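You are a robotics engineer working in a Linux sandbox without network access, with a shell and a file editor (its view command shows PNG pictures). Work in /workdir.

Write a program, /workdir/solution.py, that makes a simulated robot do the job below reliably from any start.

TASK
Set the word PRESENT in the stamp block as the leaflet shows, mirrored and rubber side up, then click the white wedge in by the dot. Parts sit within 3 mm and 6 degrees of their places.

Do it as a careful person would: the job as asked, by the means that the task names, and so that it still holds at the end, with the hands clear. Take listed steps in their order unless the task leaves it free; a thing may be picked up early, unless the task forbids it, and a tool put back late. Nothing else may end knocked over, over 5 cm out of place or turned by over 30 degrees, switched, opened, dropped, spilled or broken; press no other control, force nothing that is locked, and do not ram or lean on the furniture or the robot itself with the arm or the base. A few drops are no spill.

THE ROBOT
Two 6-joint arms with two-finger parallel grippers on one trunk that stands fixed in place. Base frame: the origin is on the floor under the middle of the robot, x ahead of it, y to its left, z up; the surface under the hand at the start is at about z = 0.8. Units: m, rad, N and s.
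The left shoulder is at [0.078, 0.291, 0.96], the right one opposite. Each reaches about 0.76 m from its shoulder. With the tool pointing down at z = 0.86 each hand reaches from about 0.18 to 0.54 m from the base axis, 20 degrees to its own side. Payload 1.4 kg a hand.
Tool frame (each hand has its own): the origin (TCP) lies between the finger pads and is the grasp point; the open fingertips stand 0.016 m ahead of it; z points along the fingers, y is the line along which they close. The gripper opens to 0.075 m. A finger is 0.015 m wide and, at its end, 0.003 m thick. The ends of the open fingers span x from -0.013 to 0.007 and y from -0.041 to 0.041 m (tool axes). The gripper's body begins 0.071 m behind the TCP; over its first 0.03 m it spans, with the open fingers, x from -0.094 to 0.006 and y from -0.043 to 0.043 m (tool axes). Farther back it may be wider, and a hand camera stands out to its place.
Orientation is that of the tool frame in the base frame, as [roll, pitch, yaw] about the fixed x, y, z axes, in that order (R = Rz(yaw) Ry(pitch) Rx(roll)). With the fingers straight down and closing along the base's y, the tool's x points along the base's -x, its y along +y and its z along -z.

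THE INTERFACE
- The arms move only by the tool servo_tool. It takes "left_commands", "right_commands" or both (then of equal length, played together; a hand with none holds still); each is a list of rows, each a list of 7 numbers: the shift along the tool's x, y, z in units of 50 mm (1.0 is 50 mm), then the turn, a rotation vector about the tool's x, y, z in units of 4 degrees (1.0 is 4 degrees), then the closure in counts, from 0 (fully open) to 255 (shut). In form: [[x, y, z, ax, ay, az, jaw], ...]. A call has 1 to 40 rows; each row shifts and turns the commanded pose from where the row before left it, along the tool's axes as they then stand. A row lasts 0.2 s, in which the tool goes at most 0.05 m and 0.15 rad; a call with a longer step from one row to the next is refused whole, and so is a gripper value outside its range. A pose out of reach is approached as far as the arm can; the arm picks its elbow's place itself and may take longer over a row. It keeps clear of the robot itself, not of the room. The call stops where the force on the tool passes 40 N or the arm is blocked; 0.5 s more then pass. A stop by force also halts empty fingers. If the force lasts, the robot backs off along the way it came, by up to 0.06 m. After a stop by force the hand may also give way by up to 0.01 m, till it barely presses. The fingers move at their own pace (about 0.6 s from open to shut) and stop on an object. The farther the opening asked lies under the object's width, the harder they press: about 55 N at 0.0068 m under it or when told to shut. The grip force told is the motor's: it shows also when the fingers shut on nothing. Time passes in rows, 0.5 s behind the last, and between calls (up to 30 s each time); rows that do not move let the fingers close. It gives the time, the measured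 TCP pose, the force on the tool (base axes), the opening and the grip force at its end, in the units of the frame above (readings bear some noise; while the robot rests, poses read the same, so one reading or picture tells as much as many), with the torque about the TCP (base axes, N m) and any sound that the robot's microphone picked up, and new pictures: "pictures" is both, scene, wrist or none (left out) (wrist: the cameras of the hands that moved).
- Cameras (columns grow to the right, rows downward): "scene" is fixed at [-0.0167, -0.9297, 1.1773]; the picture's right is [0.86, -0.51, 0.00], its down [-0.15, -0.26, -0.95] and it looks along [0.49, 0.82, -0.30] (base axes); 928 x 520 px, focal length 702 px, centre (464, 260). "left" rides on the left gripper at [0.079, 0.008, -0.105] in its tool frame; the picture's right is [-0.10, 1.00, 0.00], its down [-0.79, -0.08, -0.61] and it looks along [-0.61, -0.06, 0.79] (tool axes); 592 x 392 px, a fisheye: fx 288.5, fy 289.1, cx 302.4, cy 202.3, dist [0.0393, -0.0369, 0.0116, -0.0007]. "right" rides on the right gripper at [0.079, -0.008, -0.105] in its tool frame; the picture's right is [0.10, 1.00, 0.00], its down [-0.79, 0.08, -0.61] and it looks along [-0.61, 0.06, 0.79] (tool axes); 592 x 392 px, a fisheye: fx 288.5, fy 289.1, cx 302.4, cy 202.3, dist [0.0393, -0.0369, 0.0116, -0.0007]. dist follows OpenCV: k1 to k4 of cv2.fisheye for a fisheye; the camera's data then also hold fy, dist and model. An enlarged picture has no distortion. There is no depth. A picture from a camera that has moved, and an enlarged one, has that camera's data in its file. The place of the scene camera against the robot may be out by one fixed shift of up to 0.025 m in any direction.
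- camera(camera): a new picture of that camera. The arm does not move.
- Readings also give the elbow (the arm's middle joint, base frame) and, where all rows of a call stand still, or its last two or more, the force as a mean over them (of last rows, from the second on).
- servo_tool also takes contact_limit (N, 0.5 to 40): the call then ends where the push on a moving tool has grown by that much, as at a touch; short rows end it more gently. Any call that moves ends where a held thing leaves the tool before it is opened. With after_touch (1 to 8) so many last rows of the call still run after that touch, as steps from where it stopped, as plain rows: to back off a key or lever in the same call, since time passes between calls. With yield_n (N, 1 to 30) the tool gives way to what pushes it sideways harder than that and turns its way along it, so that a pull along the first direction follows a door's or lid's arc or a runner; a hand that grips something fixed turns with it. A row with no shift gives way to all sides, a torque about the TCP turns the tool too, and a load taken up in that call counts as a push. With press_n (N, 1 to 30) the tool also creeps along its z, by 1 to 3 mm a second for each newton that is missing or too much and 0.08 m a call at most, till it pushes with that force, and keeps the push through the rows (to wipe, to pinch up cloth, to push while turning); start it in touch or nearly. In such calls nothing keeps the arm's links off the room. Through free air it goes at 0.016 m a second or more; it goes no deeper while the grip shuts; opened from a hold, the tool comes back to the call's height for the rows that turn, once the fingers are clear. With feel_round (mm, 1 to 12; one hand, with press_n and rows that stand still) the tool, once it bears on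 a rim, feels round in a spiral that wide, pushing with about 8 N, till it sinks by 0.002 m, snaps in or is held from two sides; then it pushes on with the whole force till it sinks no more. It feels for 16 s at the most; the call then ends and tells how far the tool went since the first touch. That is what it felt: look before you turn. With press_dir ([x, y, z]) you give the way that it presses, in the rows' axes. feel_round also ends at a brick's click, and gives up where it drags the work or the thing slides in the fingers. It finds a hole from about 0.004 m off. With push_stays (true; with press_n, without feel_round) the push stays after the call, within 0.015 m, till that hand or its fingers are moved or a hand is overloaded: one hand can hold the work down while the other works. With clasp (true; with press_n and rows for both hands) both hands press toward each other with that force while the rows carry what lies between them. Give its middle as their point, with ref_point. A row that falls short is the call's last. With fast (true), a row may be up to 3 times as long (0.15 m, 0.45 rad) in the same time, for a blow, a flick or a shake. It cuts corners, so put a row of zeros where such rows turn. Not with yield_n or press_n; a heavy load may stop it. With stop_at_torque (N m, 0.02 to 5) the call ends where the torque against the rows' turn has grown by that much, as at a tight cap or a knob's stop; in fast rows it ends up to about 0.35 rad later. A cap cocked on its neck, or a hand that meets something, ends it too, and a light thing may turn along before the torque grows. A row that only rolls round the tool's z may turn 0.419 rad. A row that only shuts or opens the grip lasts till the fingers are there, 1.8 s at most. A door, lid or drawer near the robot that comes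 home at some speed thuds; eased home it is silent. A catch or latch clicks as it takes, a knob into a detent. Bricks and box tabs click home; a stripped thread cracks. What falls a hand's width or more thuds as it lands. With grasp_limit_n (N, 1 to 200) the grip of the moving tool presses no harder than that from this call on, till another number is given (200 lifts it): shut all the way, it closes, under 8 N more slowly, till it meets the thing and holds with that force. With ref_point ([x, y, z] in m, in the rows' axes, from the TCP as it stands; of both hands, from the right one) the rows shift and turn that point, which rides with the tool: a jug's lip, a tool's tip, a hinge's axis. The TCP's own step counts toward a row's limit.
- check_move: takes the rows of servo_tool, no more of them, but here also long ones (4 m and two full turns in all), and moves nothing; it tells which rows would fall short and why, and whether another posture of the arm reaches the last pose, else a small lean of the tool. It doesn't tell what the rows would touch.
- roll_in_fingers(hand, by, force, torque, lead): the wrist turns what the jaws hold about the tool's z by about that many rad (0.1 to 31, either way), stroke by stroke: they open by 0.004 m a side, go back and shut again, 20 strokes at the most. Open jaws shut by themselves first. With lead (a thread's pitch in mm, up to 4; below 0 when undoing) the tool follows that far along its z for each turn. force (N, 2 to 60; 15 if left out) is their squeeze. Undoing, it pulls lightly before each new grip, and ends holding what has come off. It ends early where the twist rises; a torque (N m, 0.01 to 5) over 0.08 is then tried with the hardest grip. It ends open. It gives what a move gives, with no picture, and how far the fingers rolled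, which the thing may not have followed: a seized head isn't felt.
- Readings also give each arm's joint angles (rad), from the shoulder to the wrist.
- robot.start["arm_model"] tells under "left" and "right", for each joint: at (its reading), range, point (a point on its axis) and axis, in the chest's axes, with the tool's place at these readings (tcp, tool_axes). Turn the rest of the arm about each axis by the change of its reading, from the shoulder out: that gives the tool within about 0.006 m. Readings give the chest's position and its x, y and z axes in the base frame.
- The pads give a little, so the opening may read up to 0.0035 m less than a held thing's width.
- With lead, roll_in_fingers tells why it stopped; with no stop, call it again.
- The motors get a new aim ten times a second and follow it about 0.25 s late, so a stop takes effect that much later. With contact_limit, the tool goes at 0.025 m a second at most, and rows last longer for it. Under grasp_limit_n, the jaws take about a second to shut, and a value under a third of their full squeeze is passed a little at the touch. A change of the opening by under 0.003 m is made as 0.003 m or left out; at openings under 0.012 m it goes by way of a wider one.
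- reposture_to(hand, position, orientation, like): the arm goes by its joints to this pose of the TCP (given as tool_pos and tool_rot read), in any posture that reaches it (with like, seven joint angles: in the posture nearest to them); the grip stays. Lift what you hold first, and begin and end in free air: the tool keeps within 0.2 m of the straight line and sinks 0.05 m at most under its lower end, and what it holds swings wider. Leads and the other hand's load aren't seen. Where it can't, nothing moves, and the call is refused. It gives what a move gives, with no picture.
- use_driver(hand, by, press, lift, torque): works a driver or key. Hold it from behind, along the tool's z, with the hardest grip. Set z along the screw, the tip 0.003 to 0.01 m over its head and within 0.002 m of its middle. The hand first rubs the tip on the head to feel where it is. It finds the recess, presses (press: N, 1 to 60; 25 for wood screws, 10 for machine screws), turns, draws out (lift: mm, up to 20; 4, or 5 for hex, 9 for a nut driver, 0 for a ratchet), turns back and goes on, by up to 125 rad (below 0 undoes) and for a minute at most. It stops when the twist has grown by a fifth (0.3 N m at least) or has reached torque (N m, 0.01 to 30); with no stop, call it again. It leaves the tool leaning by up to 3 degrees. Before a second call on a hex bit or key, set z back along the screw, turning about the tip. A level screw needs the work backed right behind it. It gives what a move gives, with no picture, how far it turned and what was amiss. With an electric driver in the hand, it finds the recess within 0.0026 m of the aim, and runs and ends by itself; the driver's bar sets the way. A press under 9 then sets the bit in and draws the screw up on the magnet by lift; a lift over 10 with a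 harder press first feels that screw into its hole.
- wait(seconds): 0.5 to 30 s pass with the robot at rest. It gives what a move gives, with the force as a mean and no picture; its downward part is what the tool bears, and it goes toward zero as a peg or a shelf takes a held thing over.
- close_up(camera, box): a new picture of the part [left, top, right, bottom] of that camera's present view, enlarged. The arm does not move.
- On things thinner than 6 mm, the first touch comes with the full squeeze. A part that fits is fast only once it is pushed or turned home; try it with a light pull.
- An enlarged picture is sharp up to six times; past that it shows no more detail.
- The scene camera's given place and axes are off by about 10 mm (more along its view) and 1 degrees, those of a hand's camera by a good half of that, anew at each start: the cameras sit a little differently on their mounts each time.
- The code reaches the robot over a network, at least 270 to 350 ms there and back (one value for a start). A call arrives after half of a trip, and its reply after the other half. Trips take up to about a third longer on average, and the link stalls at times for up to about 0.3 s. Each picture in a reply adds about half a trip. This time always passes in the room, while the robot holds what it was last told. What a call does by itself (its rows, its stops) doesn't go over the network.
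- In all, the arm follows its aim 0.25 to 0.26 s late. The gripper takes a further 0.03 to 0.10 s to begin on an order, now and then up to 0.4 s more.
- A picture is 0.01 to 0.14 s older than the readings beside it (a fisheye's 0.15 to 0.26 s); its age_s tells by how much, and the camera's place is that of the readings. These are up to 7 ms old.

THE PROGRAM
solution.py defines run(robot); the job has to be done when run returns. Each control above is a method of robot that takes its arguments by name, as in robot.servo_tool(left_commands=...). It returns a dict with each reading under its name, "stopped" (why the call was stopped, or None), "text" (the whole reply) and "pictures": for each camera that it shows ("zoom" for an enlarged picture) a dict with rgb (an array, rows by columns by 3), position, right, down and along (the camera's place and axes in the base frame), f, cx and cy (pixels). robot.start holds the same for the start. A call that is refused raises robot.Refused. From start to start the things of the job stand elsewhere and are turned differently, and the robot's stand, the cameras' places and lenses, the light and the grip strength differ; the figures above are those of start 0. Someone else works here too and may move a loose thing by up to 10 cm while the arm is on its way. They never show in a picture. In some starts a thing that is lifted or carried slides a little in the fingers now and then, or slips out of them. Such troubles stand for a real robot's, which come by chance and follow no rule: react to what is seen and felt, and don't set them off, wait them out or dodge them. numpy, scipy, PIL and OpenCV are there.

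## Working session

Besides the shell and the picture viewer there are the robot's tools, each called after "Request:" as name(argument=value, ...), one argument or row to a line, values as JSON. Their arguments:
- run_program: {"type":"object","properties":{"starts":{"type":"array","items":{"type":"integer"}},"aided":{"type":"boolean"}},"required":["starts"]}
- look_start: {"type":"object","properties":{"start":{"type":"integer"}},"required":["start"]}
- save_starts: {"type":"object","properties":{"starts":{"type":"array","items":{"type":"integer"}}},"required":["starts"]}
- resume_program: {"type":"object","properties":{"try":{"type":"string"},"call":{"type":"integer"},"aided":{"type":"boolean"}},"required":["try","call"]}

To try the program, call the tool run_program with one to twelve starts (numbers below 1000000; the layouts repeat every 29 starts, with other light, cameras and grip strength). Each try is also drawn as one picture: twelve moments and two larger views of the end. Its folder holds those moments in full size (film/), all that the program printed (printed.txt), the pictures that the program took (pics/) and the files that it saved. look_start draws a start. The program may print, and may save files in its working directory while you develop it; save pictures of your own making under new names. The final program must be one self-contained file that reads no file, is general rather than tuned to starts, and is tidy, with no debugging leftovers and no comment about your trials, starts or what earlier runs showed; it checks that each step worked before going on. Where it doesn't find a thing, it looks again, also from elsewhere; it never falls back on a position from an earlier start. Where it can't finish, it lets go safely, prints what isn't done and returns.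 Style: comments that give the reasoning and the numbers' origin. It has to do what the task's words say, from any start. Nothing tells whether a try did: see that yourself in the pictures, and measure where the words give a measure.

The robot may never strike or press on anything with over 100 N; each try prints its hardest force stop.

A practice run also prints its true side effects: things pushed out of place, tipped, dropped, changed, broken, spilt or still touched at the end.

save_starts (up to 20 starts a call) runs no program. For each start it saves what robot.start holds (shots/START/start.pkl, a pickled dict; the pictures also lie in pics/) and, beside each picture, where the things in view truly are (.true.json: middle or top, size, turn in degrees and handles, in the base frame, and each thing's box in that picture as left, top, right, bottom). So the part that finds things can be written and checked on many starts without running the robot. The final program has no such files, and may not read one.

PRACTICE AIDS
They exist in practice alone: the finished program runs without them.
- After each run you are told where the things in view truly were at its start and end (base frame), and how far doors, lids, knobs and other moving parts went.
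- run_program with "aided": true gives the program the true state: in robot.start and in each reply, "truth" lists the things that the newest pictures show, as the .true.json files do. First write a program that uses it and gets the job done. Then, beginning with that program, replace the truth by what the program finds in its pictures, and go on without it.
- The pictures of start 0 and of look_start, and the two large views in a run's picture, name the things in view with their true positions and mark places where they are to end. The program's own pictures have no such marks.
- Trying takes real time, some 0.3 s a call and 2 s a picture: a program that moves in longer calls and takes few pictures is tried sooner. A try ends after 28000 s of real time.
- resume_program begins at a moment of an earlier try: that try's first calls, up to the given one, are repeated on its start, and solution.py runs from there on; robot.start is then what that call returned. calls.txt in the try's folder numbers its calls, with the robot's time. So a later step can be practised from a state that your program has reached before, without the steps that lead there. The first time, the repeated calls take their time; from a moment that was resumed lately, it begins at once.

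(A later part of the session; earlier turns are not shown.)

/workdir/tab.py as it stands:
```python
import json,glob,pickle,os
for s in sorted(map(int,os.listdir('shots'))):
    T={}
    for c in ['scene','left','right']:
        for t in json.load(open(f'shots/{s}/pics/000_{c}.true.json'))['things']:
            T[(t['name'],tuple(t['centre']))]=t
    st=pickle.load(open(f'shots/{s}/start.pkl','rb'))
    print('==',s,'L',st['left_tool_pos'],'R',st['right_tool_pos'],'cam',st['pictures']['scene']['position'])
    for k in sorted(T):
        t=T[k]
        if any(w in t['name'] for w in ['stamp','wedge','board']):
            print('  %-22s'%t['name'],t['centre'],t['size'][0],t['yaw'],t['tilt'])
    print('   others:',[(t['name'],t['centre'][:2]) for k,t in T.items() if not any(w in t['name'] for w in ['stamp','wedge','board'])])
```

```bash
cd /workdir; python3 tab.py | tail -n +271 | grep -v -E "pink|purple|type board"; cat > mont.py <<'E'
import sys,cv2,numpy as np
def mont(files,cols,out,scale=1.0,labels=None):
    ims=[cv2.imread(f) if isinstance(f,str) else f for f in files]
    ims=[cv2.resize(i,None,fx=scale,fy=scale,interpolation=cv2.INTER_AREA if scale<1 else cv2.INTER_CUBIC) for i in ims]
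    h=max(i.shape[0] for i in ims);w=max(i.shape[1] for i in ims)
    rows=(len(ims)+cols-1)//cols
    M=np.zeros((rows*h,cols*w,3),np.uint8)
    for k,i in enumerate(ims):
        i=i.copy()
        if labels: cv2.putText(i,str(labels[k]),(4,18),0,0.6,(0,255,255),2)
        M[k//cols*h:k//cols*h+i.shape[0],k%cols*w:k%cols*w+i.shape[1]]=i
    cv2.imwrite(out,M)
if __name__=='__main__':
    out,cols,scale=sys.argv[1],int(sys.argv[2]),float(sys.argv[3])
    mont(sys.argv[4:],cols,out,scale,[f.split('/')[-1][:-4] for f in sys.argv[4:]])
E
python3 -c "
from mont import *
mont([f'shots/{s}/pics/000_scene.png' for s in range(0,16)],4,'m1.png',0.5,list(range(16)))
mont([f'shots/{s}/pics/000_scene.png' for s in range(16,31)],4,'m2.png',0.5,list(range(16,31)))
mont([f'shots/{s}/pics/000_left.png' for s in range(0,9)],3,'m3.png',1,list(range(16)))
"
```

```text
  yellow letter stamp    [0.428, 0.113, 0.821] 0.019 151.0 0
   others: [('felt pen', [0.659, -0.223]), ('felt pen cap', [0.666, -0.17]), ('crumpled paper towel', [0.683, -0.459])]
== 19 L [0.2523, 0.1111, 1.0304] R [0.3072, -0.3012, 0.8844] cam [-0.201   0.8211  1.3524]
  blue letter stamp      [0.49, -0.261, 0.81] 0.021 -31.0 90
  green letter stamp     [0.306, -0.238, 0.812] 0.015 -13.0 0
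  locking wedge          [0.513, -0.15, 0.816] 0.014 -139.0 90
  orange letter stamp    [0.435, -0.139, 0.821] 0.018 41.0 0
  red letter stamp       [0.393, -0.086, 0.821] 0.016 12.0 0
  red letter stamp       [0.488, 0.202, 0.821] 0.016 111.0 0
  stamp block            [0.455, -0.01, 0.821] 0.175 -90.0 0
  stamp leaflet          [0.44, -0.519, 0.933] 0.42 -93.0 0
  teal letter stamp      [0.437, 0.112, 0.821] 0.017 -2.0 0
  yellow letter stamp    [0.388, 0.031, 0.821] 0.019 171.0 0
   others: [('felt pen', [0.609, -0.273]), ('felt pen cap', [0.616, -0.22]), ('crumpled paper towel', [0.633, -0.509])]
== 20 L [0.2543, 0.0975, 1.0314] R [0.4932, -0.2971, 0.8888] cam [ 0.0368 -0.0379  1.4588]
  blue letter stamp      [0.54, -0.268, 0.811] 0.021 20.0 90
  green letter stamp     [0.381, -0.266, 0.807] 0.015 -46.0 90
  locking wedge          [0.506, -0.115, 0.816] 0.014 -13.0 90
  orange letter stamp    [0.445, -0.183, 0.821] 0.018 -27.0 0
  red letter stamp       [0.328, -0.07, 0.821] 0.016 38.0 0
  red letter stamp       [0.498, 0.18, 0.821] 0.016 -132.0 0
  stamp block            [0.455, -0.01, 0.821] 0.175 -90.0 0
  stamp leaflet          [0.401, -0.523, 0.933] 0.42 -93.0 0
  teal letter stamp      [0.439, 0.125, 0.821] 0.017 -127.0 0
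  yellow letter stamp    [0.395, 0.058, 0.821] 0.019 107.0 0
   others: [('felt pen', [0.609, -0.273]), ('felt pen cap', [0.616, -0.22]), ('bottom masking tape strip', [0.709, -0.283]), ('crumpled paper towel', [0.633, -0.509])]
== 21 L [0.2926, 0.1581, 1.0308] R [0.4989, -0.3006, 0.8784] cam [ 1.0473 -0.4811  1.7961]
  blue letter stamp      [0.504, -0.214, 0.821] 0.021 119.0 0
  green letter stamp     [0.344, -0.215, 0.821] 0.015 -2.0 0
  locking wedge          [0.538, -0.139, 0.812] 0.014 6.0 90
  orange letter stamp    [0.382, -0.089, 0.821] 0.018 -169.0 0
  red letter stamp       [0.299, -0.05, 0.808] 0.016 -170.0 90
  red letter stamp       [0.459, 0.218, 0.821] 0.016 -64.0 0
  stamp block            [0.455, -0.01, 0.821] 0.175 -90.0 0
  stamp leaflet          [0.402, -0.501, 0.933] 0.42 -81.0 0
  teal letter stamp      [0.419, 0.114, 0.821] 0.017 -26.0 0
  yellow letter stamp    [0.339, 0.08, 0.821] 0.019 -141.0 0
   others: [('felt pen', [0.609, -0.273]), ('felt pen cap', [0.616, -0.22]), ('bottom masking tape strip', [0.709, -0.283]), ('crumpled paper towel', [0.633, -0.509])]
== 22 L [0.3035, 0.2548, 1.0309] R [0.3024, -0.3039, 0.8844] cam [ 1.22   -0.4781  1.6308]
  blue letter stamp      [0.579, -0.154, 0.812] 0.021 -83.0 0
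  green letter stamp     [0.438, -0.104, 0.821] 0.015 102.0 0
  locking wedge          [0.544, -0.066, 0.816] 0.014 50.0 90
  orange letter stamp    [0.478, -0.057, 0.821] 0.018 -46.0 0
  red letter stamp       [0.4, 0.043, 0.821] 0.016 -130.0 0
  red letter stamp       [0.557, 0.35, 0.811] 0.016 -173.0 90
  stamp block            [0.505, 0.09, 0.821] 0.175 -90.0 0
  stamp leaflet          [0.497, -0.4, 0.933] 0.42 -86.0 0
  teal letter stamp      [0.47, 0.225, 0.821] 0.017 -97.0 0
  yellow letter stamp    [0.391, 0.125, 0.821] 0.019 -180.0 0
   others: [('felt pen', [0.659, -0.173]), ('crumpled paper towel', [0.683, -0.409]), ('gesso jar lid', [0.638, 0.302])]
== 23 L [0.2567, 0.099, 1.0301] R [0.2529, -0.4721, 1.0281] cam [-0.3874  1.0241  1.3604]
  blue letter stamp      [0.538, -0.252, 0.821] 0.021 -155.0 0
  green letter stamp     [0.43, -0.238, 0.821] 0.015 -8.0 0
  locking wedge          [0.561, -0.207, 0.816] 0.014 175.0 90
  orange letter stamp    [0.509, -0.204, 0.821] 0.018 40.0 0
  red letter stamp       [0.464, -0.118, 0.821] 0.016 123.0 0
  red letter stamp       [0.607, 0.133, 0.821] 0.016 -89.0 0
  stamp block            [0.555, -0.06, 0.821] 0.175 -90.0 0
  stamp leaflet          [0.532, -0.548, 0.933] 0.42 -91.0 0
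  teal letter stamp      [0.511, 0.109, 0.821] 0.017 -136.0 0
  yellow letter stamp    [0.445, -0.023, 0.821] 0.019 102.0 0
   others: []
== 24 L [0.299, 0.1552, 1.0294] R [0.271, -0.4526, 1.0274] cam [-0.0265 -0.9109  1.3392]
  blue letter stamp      [0.574, -0.171, 0.821] 0.021 179.0 0
  green letter stamp     [0.342, -0.218, 0.811] 0.015 -75.0 90
  locking wedge          [0.518, -0.126, 0.816] 0.014 103.0 90
  orange letter stamp    [0.47, -0.145, 0.821] 0.018 -82.0 0
  red letter stamp       [0.384, -0.106, 0.821] 0.016 148.0 0
  red letter stamp       [0.473, 0.234, 0.812] 0.016 178.0 0
  stamp block            [0.505, -0.01, 0.821] 0.175 -90.0 0
  stamp leaflet          [0.475, -0.486, 0.933] 0.42 -99.0 0
  teal letter stamp      [0.478, 0.153, 0.821] 0.017 17.0 0
  yellow letter stamp    [0.447, 0.039, 0.821] 0.019 -77.0 0
   others: [('gesso jar lid', [0.638, 0.202]), ('gesso jar', [0.688, 0.122]), ('round brush', [0.44, -0.785])]
== 25 L [0.306, 0.3008, 1.0332] R [0.2422, -0.487, 1.0325] cam [ 0.0482 -0.0429  1.4724]
  blue letter stamp      [0.545, -0.311, 0.81] 0.021 100.0 90
  green letter stamp     [0.402, -0.278, 0.821] 0.015 29.0 0
  locking wedge          [0.51, -0.184, 0.816] 0.014 -166.0 90
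  orange letter stamp    [0.484, -0.229, 0.821] 0.018 -135.0 0
  red letter stamp       [0.421, -0.167, 0.821] 0.016 -69.0 0
  red letter stamp       [0.536, 0.092, 0.821] 0.016 147.0 0
  stamp leaflet          [0.492, -0.54, 0.933] 0.42 -88.0 0
  teal letter stamp      [0.47, 0.075, 0.821] 0.017 -97.0 0
  yellow letter stamp    [0.373, 0.018, 0.821] 0.019 -149.0 0
   others: [('gesso jar lid', [0.638, 0.152])]
== 26 L [0.32, 0.2297, 1.0309] R [0.2847, -0.4338, 1.0276] cam [ 1.0746 -0.3789  1.8337]
  blue letter stamp      [0.548, -0.147, 0.821] 0.021 151.0 0
  green letter stamp     [0.443, -0.149, 0.821] 0.015 -150.0 0
  locking wedge          [0.593, -0.016, 0.811] 0.014 12.0 85
  orange letter stamp    [0.509, -0.097, 0.821] 0.018 80.0 0
  red letter stamp       [0.453, 0.002, 0.821] 0.016 -122.0 0
  red letter stamp       [0.557, 0.248, 0.821] 0.016 -17.0 0
  stamp block            [0.505, 0.04, 0.821] 0.175 -90.0 0
  stamp leaflet          [0.478, -0.44, 0.933] 0.42 -84.0 0
  teal letter stamp      [0.526, 0.18, 0.821] 0.017 15.0 0
  yellow letter stamp    [0.428, 0.087, 0.821] 0.019 -156.0 0
   others: [('gesso jar lid', [0.638, 0.252]), ('round brush', [0.44, -0.735]), ('gesso jar', [0.688, 0.172])]
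== 27 L [0.3073, 0.2967, 1.03] R [0.3269, -0.224, 1.03] cam [-0.0568 -0.7419  1.7449]
  blue letter stamp      [0.468, -0.354, 0.812] 0.021 -4.0 0
  green letter stamp     [0.378, -0.305, 0.821] 0.015 97.0 0
  locking wedge          [0.513, -0.226, 0.816] 0.014 146.0 90
  orange letter stamp    [0.494, -0.264, 0.821] 0.018 175.0 0
  red letter stamp       [0.388, -0.174, 0.821] 0.016 28.0 0
  red letter stamp       [0.511, 0.048, 0.821] 0.016 53.0 0
  stamp block            [0.505, -0.11, 0.821] 0.175 -90.0 0
  stamp leaflet          [0.502, -0.598, 0.933] 0.42 -88.0 0
  teal letter stamp      [0.452, -0.01, 0.821] 0.017 -61.0 0
  yellow letter stamp    [0.385, -0.074, 0.821] 0.019 172.0 0
   others: [('felt pen cap', [0.666, -0.32]), ('felt pen', [0.659, -0.373]), ('index card', [0.6, 0.51])]
== 28 L [0.3062, 0.2494, 1.0309] R [0.4846, -0.1952, 0.8755] cam [ 1.0086 -0.8957  1.1958]
  blue letter stamp      [0.559, -0.136, 0.821] 0.021 52.0 0
  green letter stamp     [0.451, -0.094, 0.821] 0.015 -23.0 0
  locking wedge          [0.549, -0.06, 0.816] 0.014 42.0 90
  orange letter stamp    [0.493, -0.064, 0.821] 0.018 -90.0 0
  red letter stamp       [0.405, -0.031, 0.821] 0.016 -59.0 0
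  red letter stamp       [0.541, 0.235, 0.821] 0.016 -165.0 0
  stamp block            [0.505, 0.09, 0.821] 0.175 -90.0 0
  stamp leaflet          [0.416, -0.422, 0.933] 0.42 -89.0 0
  teal letter stamp      [0.501, 0.216, 0.821] 0.017 171.0 0
  yellow letter stamp    [0.398, 0.193, 0.821] 0.019 -153.0 0
   others: [('felt pen', [0.659, -0.173]), ('felt pen cap', [0.666, -0.12]), ('bottom masking tape strip', [0.759, -0.183])]
== 29 L [0.278, 0.1856, 1.0308] R [0.3067, -0.2999, 0.884] cam [0.0462 0.0058 1.4601]
  blue letter stamp      [0.534, -0.204, 0.816] 0.021 43.0 21
  green letter stamp     [0.41, -0.218, 0.811] 0.015 17.0 90
  locking wedge          [0.549, -0.081, 0.816] 0.014 -162.0 90
  orange letter stamp    [0.482, -0.13, 0.821] 0.018 176.0 0
  red letter stamp       [0.408, -0.021, 0.821] 0.016 11.0 0
  red letter stamp       [0.563, 0.217, 0.821] 0.016 88.0 0
  stamp block            [0.505, 0.04, 0.821] 0.175 -90.0 0
  stamp leaflet          [0.48, -0.461, 0.933] 0.42 -98.0 0
  teal letter stamp      [0.47, 0.175, 0.821] 0.017 -97.0 0
  yellow letter stamp    [0.422, 0.089, 0.821] 0.019 -71.0 0
   others: [('felt pen', [0.659, -0.223]), ('felt pen cap', [0.666, -0.17]), ('crumpled paper towel', [0.683, -0.459])]
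== 30 L [0.3089, 0.2996, 1.0287] R [0.2478, -0.4786, 1.0279] cam [-0.1973 -0.7717  1.5585]
  blue letter stamp      [0.578, -0.277, 0.821] 0.021 -116.0 0
  green letter stamp     [0.35, -0.328, 0.812] 0.015 126.0 0
  locking wedge          [0.597, -0.205, 0.81] 0.014 -2.0 180
  orange letter stamp    [0.451, -0.181, 0.821] 0.018 -172.0 0
  red letter stamp       [0.385, -0.104, 0.821] 0.016 -167.0 0
  red letter stamp       [0.507, 0.122, 0.821] 0.016 -78.0 0
  stamp leaflet          [0.484, -0.567, 0.933] 0.42 -92.0 0
  teal letter stamp      [0.455, 0.038, 0.821] 0.017 -82.0 0
  yellow letter stamp    [0.435, -0.005, 0.821] 0.019 60.0 0
   others: [('gesso jar lid', [0.638, 0.152])]
== 58 L [0.2904, 0.1631, 1.0315] R [0.306, -0.3035, 0.8844] cam [ 0.0469 -0.0098  1.4612]
  blue letter stamp      [0.534, -0.204, 0.816] 0.021 43.0 21
  green letter stamp     [0.41, -0.218, 0.811] 0.015 17.0 90
  locking wedge          [0.549, -0.081, 0.816] 0.014 -162.0 90
  orange letter stamp    [0.482, -0.13, 0.821] 0.018 176.0 0
  red letter stamp       [0.408, -0.021, 0.821] 0.016 11.0 0
  red letter stamp       [0.563, 0.217, 0.821] 0.016 88.0 0
  stamp block            [0.505, 0.04, 0.821] 0.175 -90.0 0
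  stamp leaflet          [0.48, -0.461, 0.933] 0.42 -98.0 0
  teal letter stamp      [0.47, 0.175, 0.821] 0.017 -97.0 0
  yellow letter stamp    [0.422, 0.089, 0.821] 0.019 -71.0 0
   others: [('felt pen', [0.659, -0.223]), ('felt pen cap', [0.666, -0.17]), ('crumpled paper towel', [0.683, -0.459])]
```

View /workdir/m1.png

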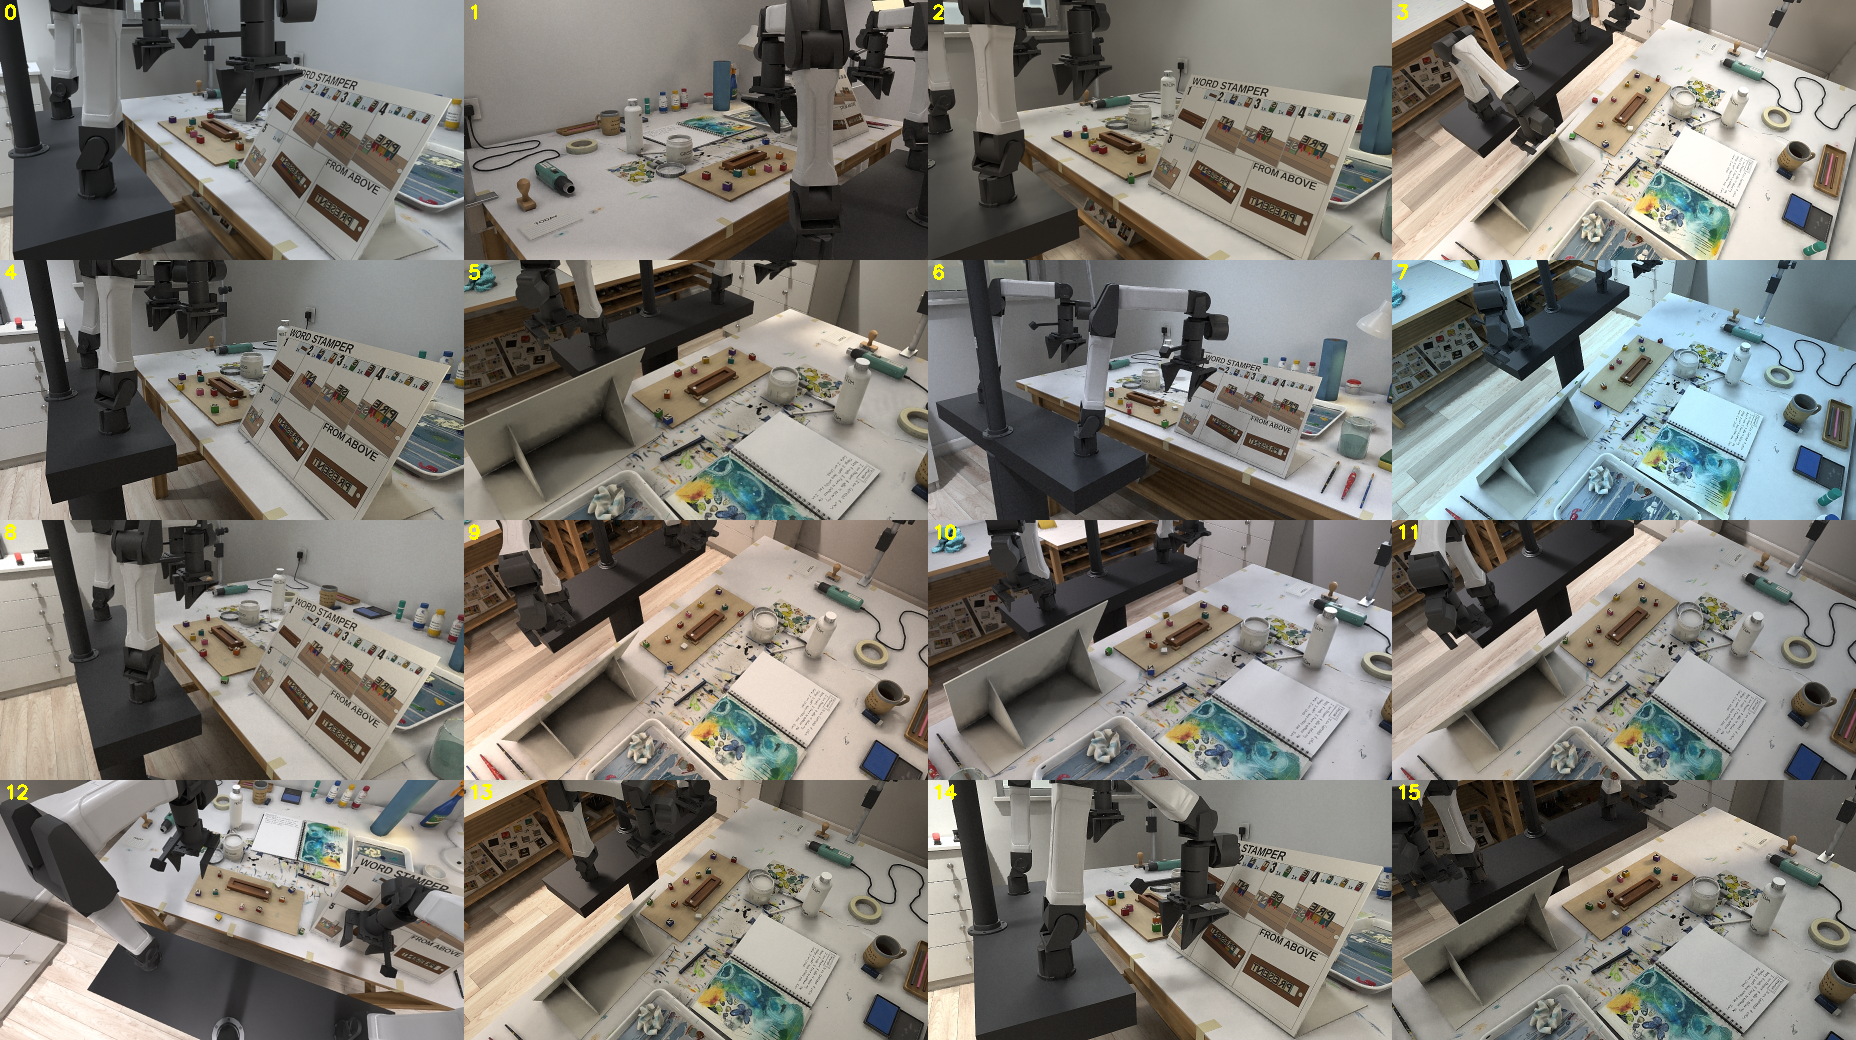

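View /workdir/m3.png

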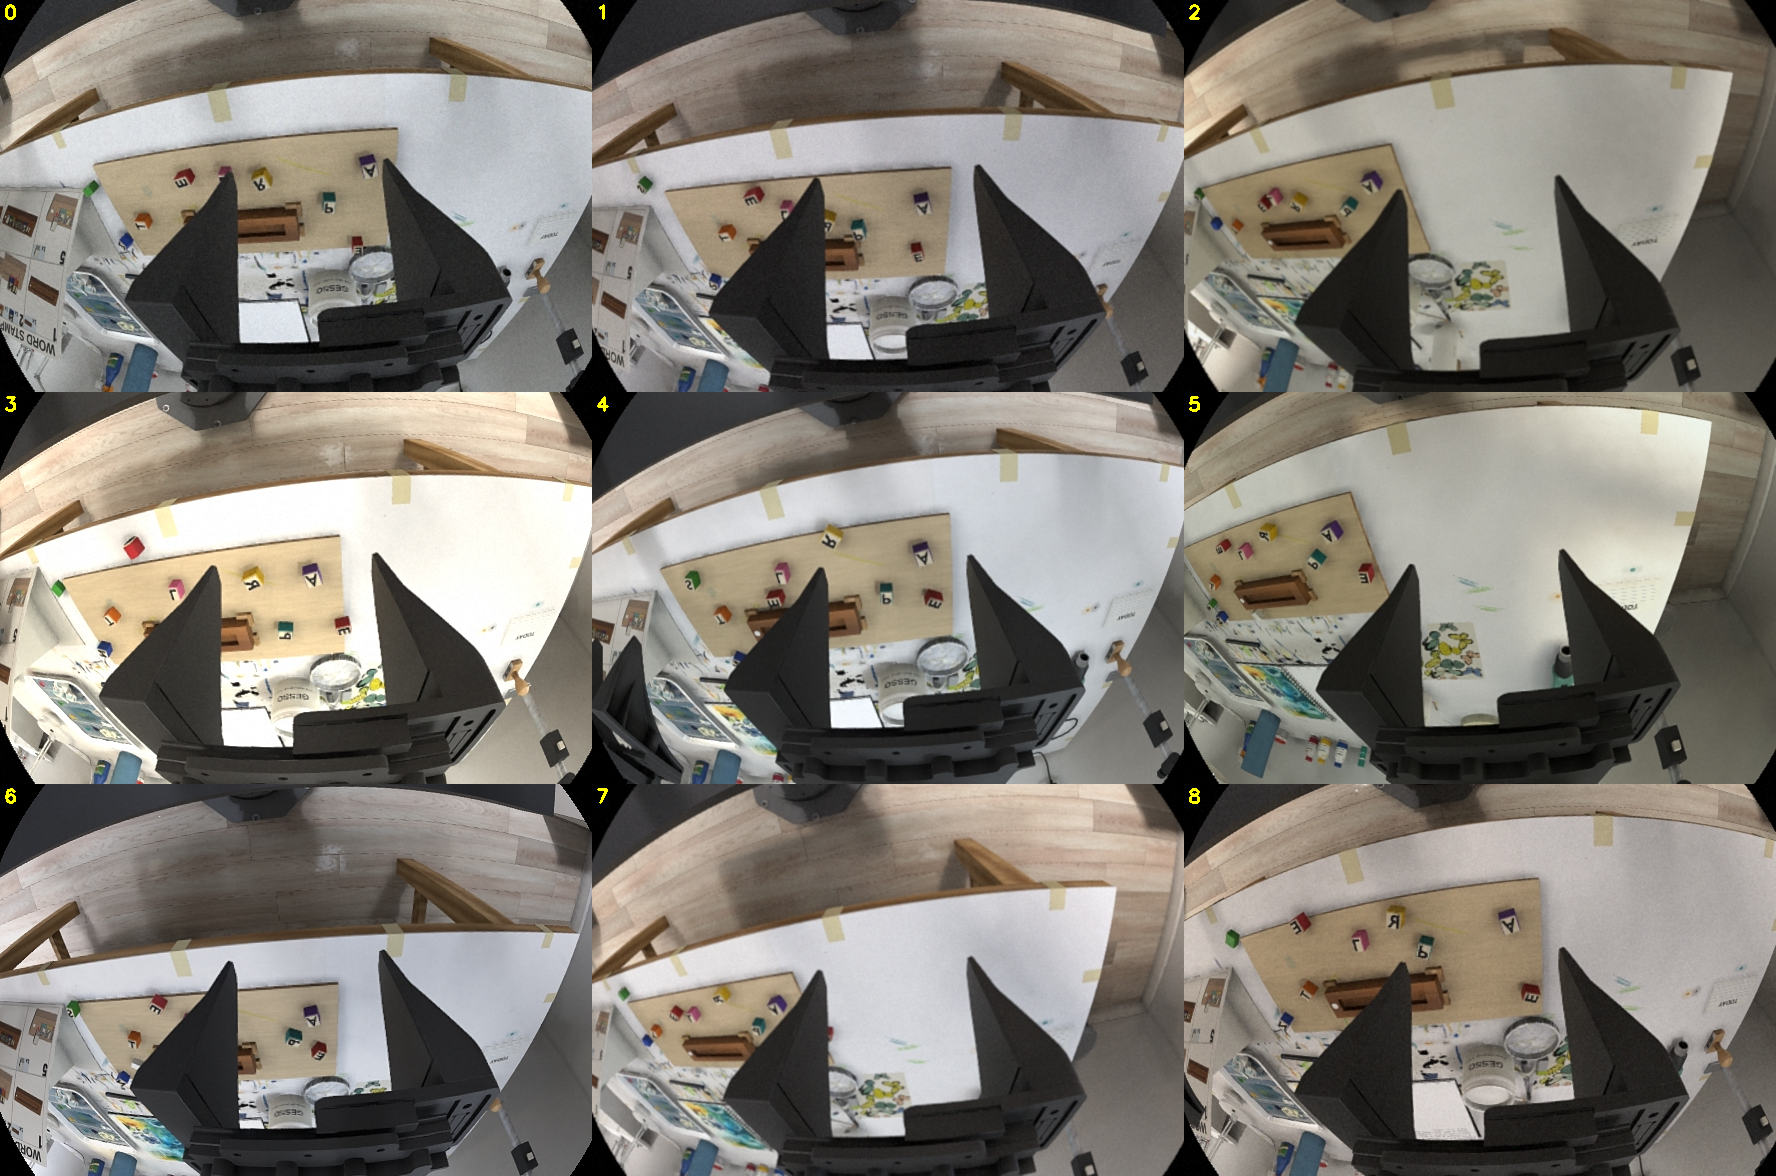

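```bash
cd /workdir; cat > solution.py <<'E'
import numpy as np, cv2
from scipy.spatial.transform import Rotation as Rot
def save(n,p): cv2.imwrite(n+'.png',p['rgb'][:,:,::-1])
def run(robot):
    print(robot.start.keys())
    for k,b in enumerate([[440,130,700,330],[640,160,900,360],[440,250,700,450],[590,300,850,500]]):
        r=robot.close_up(camera='scene',box=b)
        p=r['pictures']['zoom']; print({a:(v.shape if a=='rgb' else v) for a,v in p.items()}, r['text'])
    r=robot.close_up(camera='left',box=[40,180,170,280])
    p=r['pictures']['zoom']; print({a:(v.shape if a=='rgb' else v) for a,v in p.items()}, r['text'])
    print(r.keys())
    print(r.get('truth'))
E
```

```text
(no output)
```

Request:
run_program(
  starts=[2],
  aided=true,
)

```text
start 2: the program ran to its end; ended at 3 s after 5 calls; force stops 0; side effects: none; picture: runs/004_start2/film.png
truly, at the start (base frame, m): orange letter stamp middle [0.468, -0.229, 0.821], turned -62.0 degrees; blue letter stamp middle [0.46, -0.318, 0.811], turned -10.0 degrees; red letter stamp middle [0.423, -0.094, 0.821], turned -72.0 degrees; green letter stamp middle [0.378, -0.303, 0.812], turned -28.0 degrees; red letter stamp middle [0.488, 0.14, 0.821], turned -19.0 degrees; yellow letter stamp middle [0.431, -0.014, 0.821], turned -49.0 degrees; teal letter stamp middle [0.452, 0.075, 0.821], turned 31.0 degrees; locking wedge middle [0.589, -0.206, 0.813], turned -2.0 degrees; pink letter stamp middle [0.413, -0.06, 0.821], turned -95.0 degrees; purple letter stamp middle [0.415, 0.13, 0.821], turned -78.0 degrees; type board middle [0.475, -0.06, 0.808], turned -90.0 degrees; stamp block middle [0.505, -0.06, 0.821], turned -90.0 degrees; gesso jar lid middle [0.638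, 0.152, 0.807], turned -90.0 degrees
truly, at the end (base frame, m): orange letter stamp middle [0.468, -0.229, 0.821], turned -62.0 degrees; blue letter stamp middle [0.46, -0.318, 0.811], turned -10.0 degrees; red letter stamp middle [0.423, -0.094, 0.821], turned -72.0 degrees; green letter stamp middle [0.378, -0.303, 0.812], turned -28.0 degrees; red letter stamp middle [0.488, 0.14, 0.821], turned -19.0 degrees; yellow letter stamp middle [0.431, -0.014, 0.821], turned -49.0 degrees; teal letter stamp middle [0.452, 0.075, 0.821], turned 31.0 degrees; locking wedge middle [0.589, -0.206, 0.813], turned -2.0 degrees; pink letter stamp middle [0.413, -0.06, 0.821], turned -95.0 degrees; purple letter stamp middle [0.415, 0.13, 0.821], turned -78.0 degrees; type board middle [0.475, -0.06, 0.808], turned -90.0 degrees; stamp block middle [0.505, -0.06, 0.821], turned -90.0 degrees; gesso jar lid middle [0.638, 0.152, 0.807], turned -90.0 degrees
]), 'along': array([ 0.6037,  0.7361, -0.3062]), 'f': 1857.3, 'cx': -201.6, 'cy': -104.0, 'age_s': 0.035, 'rgb': (520, 928, 3)} 2.60 times; it has an f, cx and cy of its own
{'position': array([0.2246, 0.3069, 1.1366]), 'right': array([0.1128, 0.9936, 0.0075]), 'down': array([ 0.7966, -0.0949,  0.5969]), 'along': array([ 0.5939, -0.0614, -0.8022]), 'f': 730.9, 'cx': 951.0, 'cy': 194.2, 'age_s': 0.175, 'rgb': (592, 592, 3)} 2.53 times; it has an f, cx and cy of its own
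dict_keys(['stopped', 'text', '2.53 times; it has an f, cx and cy of its own', 'truth', 'pictures'])
[{'name': 'orange letter stamp', 'centre': [0.468, -0.229, 0.821], 'size': [0.018, 0.022, 0.024], 'yaw': -62.0, 'tilt': 0, 'foot_top_z': [0.809, 0.833]}, {'name': 'blue letter stamp', 'centre': [0.46, -0.318, 0.811], 'size': [0.021, 0.022, 0.024], 'yaw': -10.0, 'tilt': 90, 'foot_top_z': [0.8, 0.822]}, {'name': 'red letter stamp', 'centre': [0.423, -0.094, 0.821], 'size': [0.016, 0.022, 0.024], 'yaw': -72.0, 'tilt': 0, 'foot_top_z': [0.809, 0.833]}, {'name': 'green letter stamp', 'centre': [0.378, -0.303, 0.812], 'size': [0.015, 0.022, 0.024], 'yaw': -28.0, 'tilt': 0, 'foot_top_z': [0.8, 0.824]}, {'name': 'red letter stamp', 'centre': [0.488, 0.14, 0.821], 'size': [0.016, 0.022, 0.024], 'yaw': -19.0, 'tilt': 0, 'foot_top_z': [0.809, 0.833]}, {'name': 'yellow letter stamp', 'centre': [0.431, -0.014, 0.821], 'size': [0.019, 0.022, 0.024], 'yaw': -49.0, 'tilt': 0, 'foot_top_z': [0.809, 0.833]}, {'name': 'teal letter stamp', 'centre': [0.452, 0.075, 0.821], 'size': [0.017, 0.022, 0.024], 'yaw': 31.0, 'tilt': 0, 'foot_top_z': [0.809, 0.833]}, {'name': 'locking wedge', 'centre': [0.589, -0.206, 0.813], 'size': [0.014, 0.022, 0.02], 'yaw': -2.0, 'tilt': 104, 'foot_top_z': [0.8, 0.825]}, {'name': 'pink letter stamp', 'centre': [0.413, -0.06, 0.821], 'size': [0.014, 0.022, 0.024], 'yaw': -95.0, 'tilt': 0, 'foot_top_z': [0.809, 0.833]}, {'name': 'purple letter stamp', 'centre': [0.415, 0.13, 0.821], 'size': [0.02, 0.022, 0.024], 'yaw': -78.0, 'tilt': 0, 'foot_top_z': [0.809, 0.833]}, {'name': 'type board', 'centre': [0.475, -0.06, 0.808], 'size': [0.46, 0.21, 0.017], 'yaw': -90.0, 'tilt': 0, 'foot_top_z': [0.8, 0.817]}, {'name': 'stamp block', 'centre': [0.505, -0.06, 0.821], 'size':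 [0.175, 0.05, 0.024], 'yaw': -90.0, 'tilt': 0, 'foot_top_z': [0.809, 0.833]}, {'name': 'gesso jar lid', 'centre': [0.638, 0.152, 0.807], 'size': [0.094, 0.094, 0.015], 'yaw': -90.0, 'tilt': 180, 'foot_top_z': [0.8, 0.815]}]
```

```bash
cd /workdir; ls -R runs/004_start2; cat runs/004_start2/calls.txt; python3 mont.py m1.png 2 1 runs/004_start2/pics/00[1-4]*.png
```

```text
runs/004_start2:
calls.txt
film
film.png
pics
printed.txt
solution.py

runs/004_start2/film:
00_0s.png
01_0s.png
02_0s.png
03_0s.png
04_0s.png
05_0s.png
06_3s.png
07_3s.png
08_3s.png
09_3s.png
10_3s.png
11_3s.png

runs/004_start2/pics:
000_left.json
000_left.png
000_right.json
000_right.png
000_scene.json
000_scene.png
001_zoom.json
001_zoom.png
002_zoom.json
002_zoom.png
003_zoom.json
003_zoom.png
004_zoom.json
004_zoom.png
005_zoom.json
005_zoom.png
1 0.2 s close_up
2 0.8 s close_up
3 1.4 s close_up
4 1.9 s close_up
5 2.5 s close_up
```

View /workdir/m1.png

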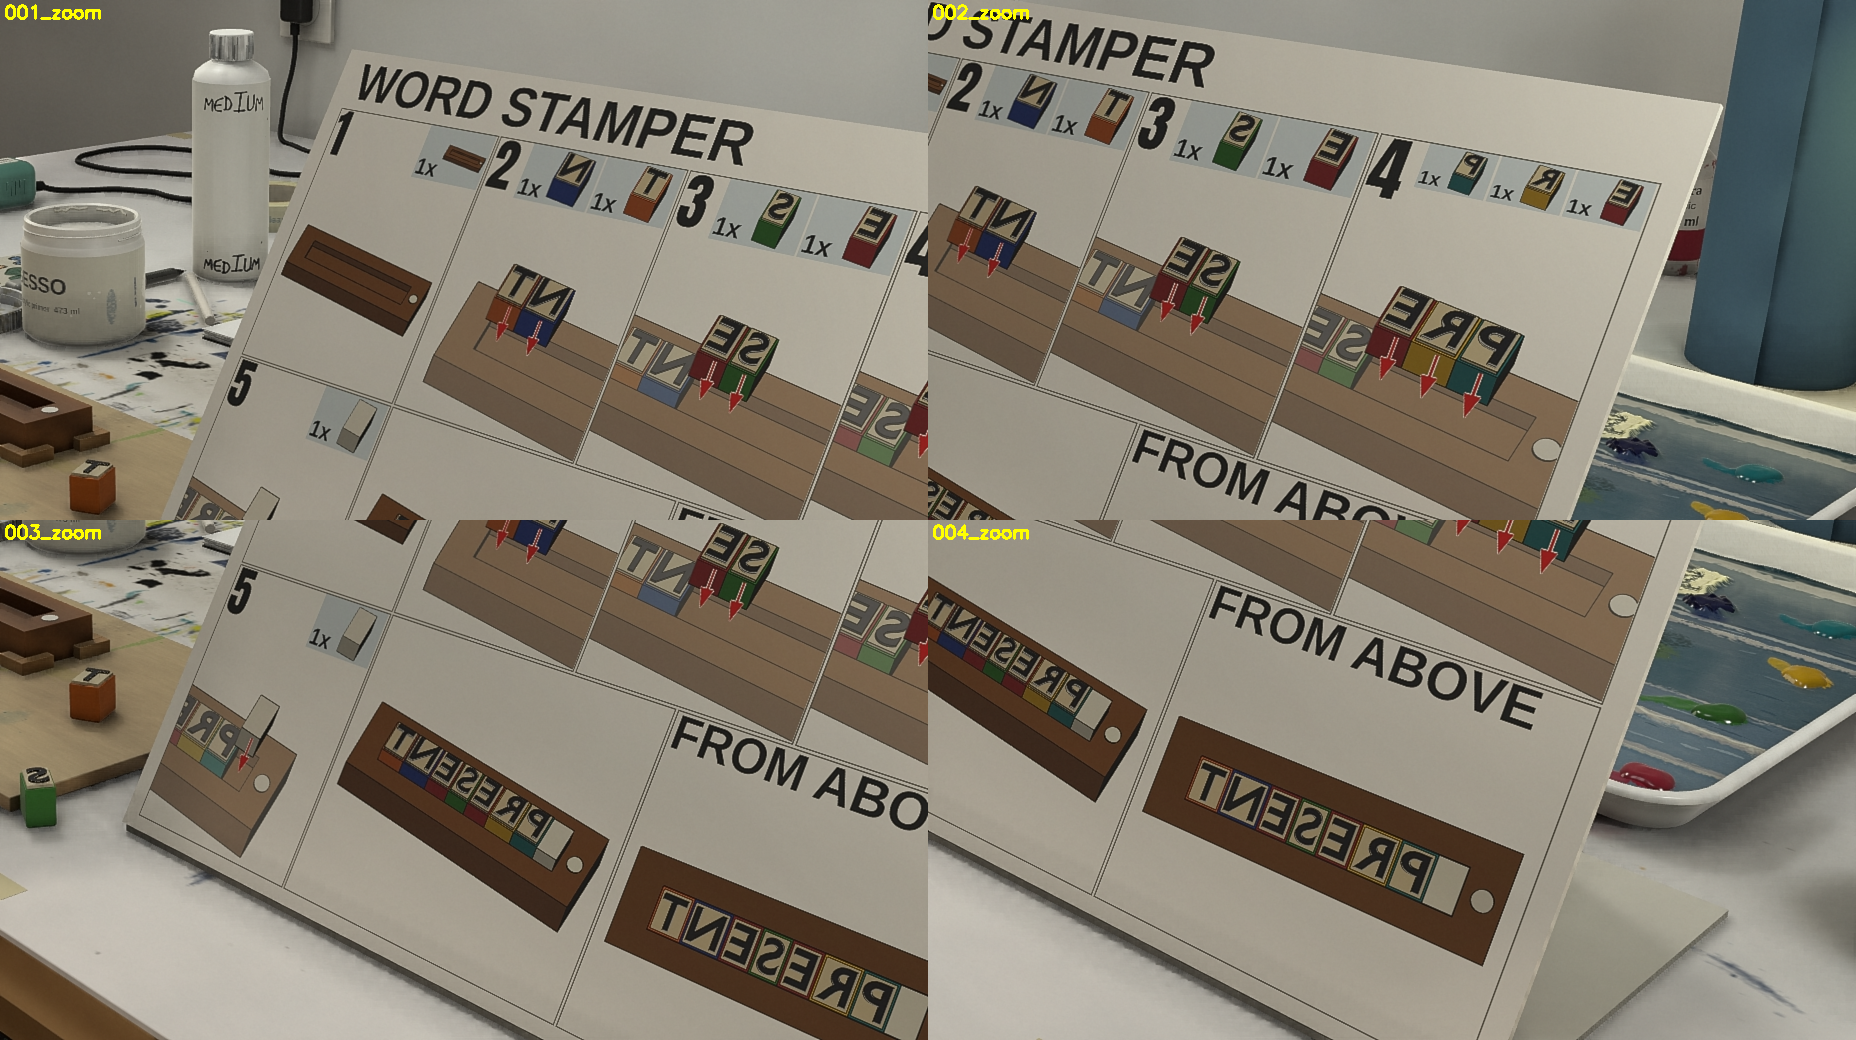

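View /workdir/runs/004_start2/film.png

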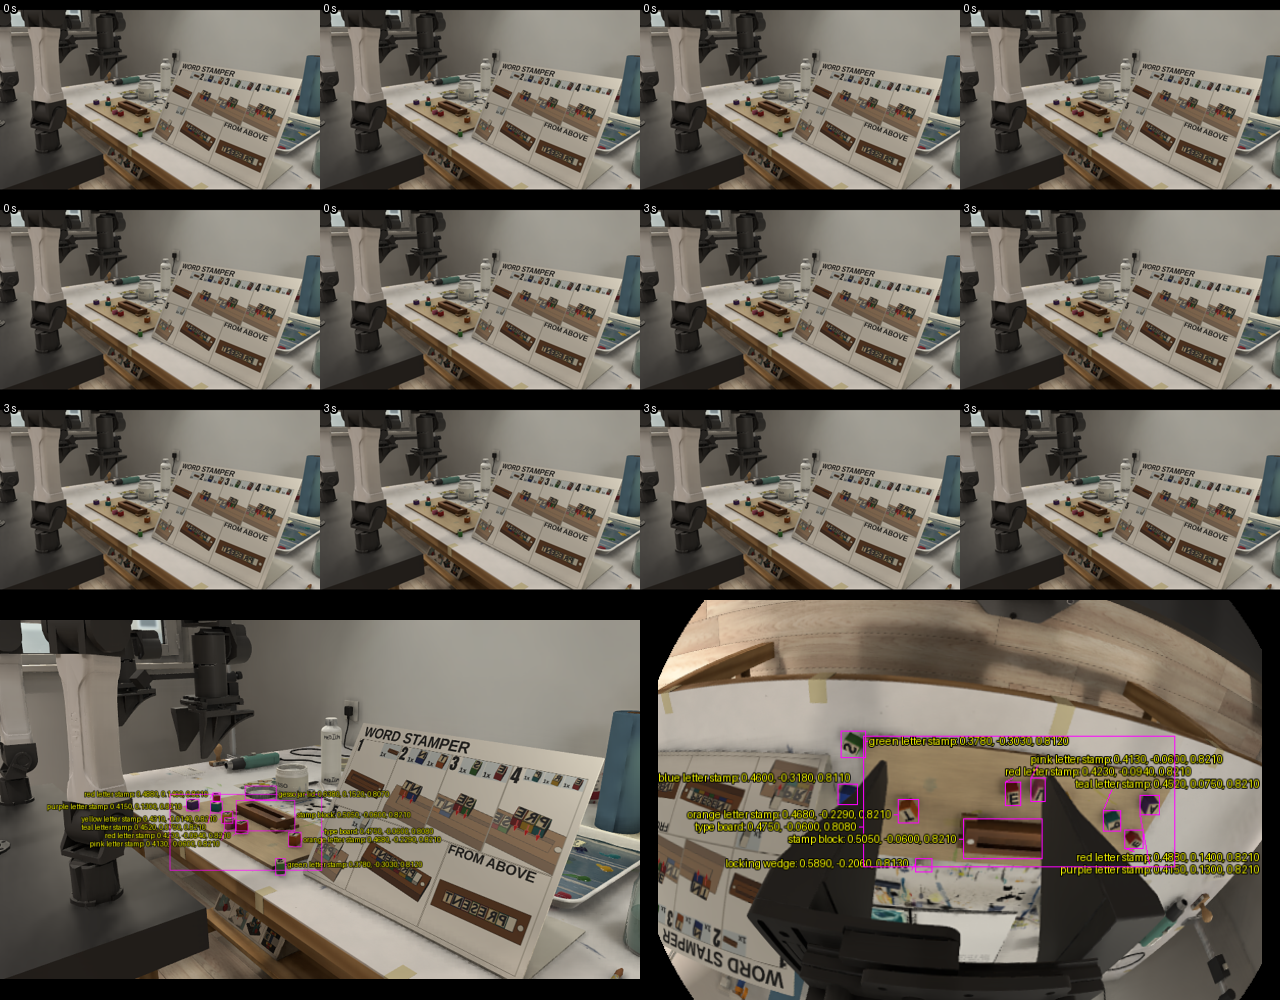

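```bash
cd /workdir
cat > kin.py <<'E'
import numpy as np, pickle
from scipy.spatial.transform import Rotation as Rot
st=pickle.load(open('shots/0/start.pkl','rb'))
def fk(m,q):
    R=np.eye(3);p=np.zeros(3);pts=[]
    for i in range(7):
        a=np.array(m['axis'][i]);c=np.array(m['point'][i])
        pts.append(R@c+p+[0,0,.96])
        if not a.any(): continue
        Ri=Rot.from_rotvec(a/np.linalg.norm(a)*(q[i]-m['at'][i])).as_matrix()
        p=p+R@(c-Ri@c);R=R@Ri
    return R@np.array(m['tcp'])+p+[0,0,.96],R@np.array(m['tool_axes']).T,np.array(pts)
if __name__=='__main__':
    np.set_printoptions(precision=4,suppress=True)
    for h in ['left','right']:
        m=st['arm_model'][h]
        print(fk(m,m['at'])[:2],Rot.from_euler('xyz',st[h+'_tool_rot']).as_matrix())
        for q in ([0,0,0,np.pi/2,0,np.pi/2,0],[0,0,0,np.pi/2,np.pi/2,np.pi/2,0]):
            print(*fk(m,q),sep='\n')
        for s in [1,3,20,21,28]:
            s2=pickle.load(open(f'shots/{s}/start.pkl','rb'))
            p,R,_=fk(m,s2[h+'_joint angles'])
            print(s,s2[h+'_joint angles'],p,s2[h+'_tool_pos'],Rot.from_matrix(R).as_euler('xyz'),s2[h+'_tool_rot'])
E
python3 kin.py
```

```text
(array([0.2938, 0.1639, 1.0309]), array([[-0.9998,  0.0062,  0.0171],
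       [ 0.0063,  1.    ,  0.0045],
       [-0.017 ,  0.0046, -0.9998]])) [[-0.9998  0.0065  0.017 ]
 [ 0.0066  1.      0.0055]
 [-0.017   0.0056 -0.9998]]
[0.5653 0.3    1.2399]
[[-0.0002  0.0001  1.    ]
 [ 0.      1.     -0.0001]
 [-1.      0.     -0.0001]]
[[0.06   0.3    0.9191]
 [0.08   0.3    0.96  ]
 [0.08   0.3    0.96  ]
 [0.08   0.3    1.224 ]
 [0.325  0.3    1.284 ]
 [0.3991 0.3    1.3234]
 [0.4343 0.3    1.2839]]
[0.2809 0.3    1.0437]
[[-1.      0.     -0.0001]
 [ 0.0001  1.     -0.    ]
 [ 0.0002 -0.     -1.    ]]
[[0.06   0.3    0.9191]
 [0.08   0.3    0.96  ]
 [0.08   0.3    0.96  ]
 [0.08   0.3    1.224 ]
 [0.325  0.3    1.284 ]
 [0.3645 0.3    1.2099]
 [0.325  0.3    1.1747]]
1 [0.705, 0.178, 0.0, 1.428, 1.518, 1.557, 0.703] [0.2566 0.0923 1.0307] [0.2564, 0.0921, 1.0307] [-3.1198  0.0043  3.1395] [-3.119, 0.005, 3.14]
3 [0.098, 0.007, 0.0, 1.616, 1.51, 1.564, 0.098] [0.2862 0.2723 1.0305] [0.2861, 0.2722, 1.0305] [-3.134   0.0077  3.1415] [-3.133, 0.009, -3.141]
20 [0.698, 0.159, 0.0, 1.449, 1.517, 1.557, 0.693] [0.2542 0.0974 1.0311] [0.2543, 0.0975, 1.0314] [-3.1204  0.0038  3.1365] [-3.121, 0.005, 3.138]
21 [0.466, 0.157, 0.0, 1.452, 1.522, 1.557, 0.463] [0.2927 0.1584 1.0309] [0.2926, 0.1581, 1.0308] [-3.1245  0.0031  3.1385] [-3.124, 0.003, 3.136]
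28 [0.171, 0.098, 0.0, 1.518, 1.518, 1.567, 0.169] [0.3066 0.2492 1.031 ] [0.3062, 0.2494, 1.0309] [-3.1366  0.0067  3.1395] [-3.136, 0.005, 3.14]
(array([ 0.2815, -0.4401,  1.0272]), array([[-1.    ,  0.0067,  0.0002],
       [ 0.0067,  0.9998, -0.0187],
       [-0.0003, -0.0187, -0.9998]])) [[-1.      0.0066 -0.0001]
 [ 0.0066  0.9998 -0.0196]
 [ 0.     -0.0196 -0.9998]]
[ 0.5653 -0.2999  1.24  ]
[[ 0.     -0.0001  1.    ]
 [-0.0002  1.      0.0001]
 [-1.     -0.0002  0.    ]]
[[ 0.06   -0.3     0.9191]
 [ 0.08   -0.3     0.96  ]
 [ 0.08   -0.3     0.96  ]
 [ 0.08   -0.3     1.224 ]
 [ 0.325  -0.3     1.284 ]
 [ 0.3989 -0.3     1.3235]
 [ 0.4343 -0.3     1.284 ]]
[ 0.281  -0.3     1.0437]
[[-1.     -0.0002  0.    ]
 [-0.0002  1.      0.0001]
 [-0.      0.0001 -1.    ]]
[[ 0.06   -0.3     0.9191]
 [ 0.08   -0.3     0.96  ]
 [ 0.08   -0.3     0.96  ]
 [ 0.08   -0.3     1.224 ]
 [ 0.325  -0.3     1.284 ]
 [ 0.3645 -0.3     1.21  ]
 [ 0.325  -0.3     1.1747]]
1 [-0.644, 0.077, 0.0, 1.546, 1.501, 1.587, -0.639] [ 0.2481 -0.4774  1.0299] [0.2482, -0.4774, 1.0297] [-3.1181  0.0045  3.1367] [-3.119, 0.004, 3.136]
3 [0.005, 0.136, 0.0, 2.066, 0.929, 1.585, -0.007] [ 0.3075 -0.3014  0.8847] [0.3072, -0.3012, 0.8845] [-3.1274  0.0105 -3.1294] [-3.128, 0.009, -3.129]
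20 [0.003, 0.901, 0.0, 0.89, 1.358, 1.56, -0.009] [ 0.4934 -0.2973  0.889 ] [0.4932, -0.2971, 0.8888] [ 3.1307 -0.0073 -3.1294] [3.131, -0.007, -3.129]
21 [0.0, 0.902, 0.0, 0.927, 1.299, 1.576, 0.005] [ 0.4986 -0.3006  0.8783] [0.4989, -0.3006, 0.8784] [-3.1365  0.0136  3.1368] [-3.136, 0.014, 3.136]
28 [0.216, 0.897, 0.0, 0.948, 1.29, 1.562, 0.215] [ 0.4845 -0.1957  0.8757] [0.4846, -0.1952, 0.8755] [ 3.1315  0.0046 -3.1404] [3.131, 0.005, -3.14]
```

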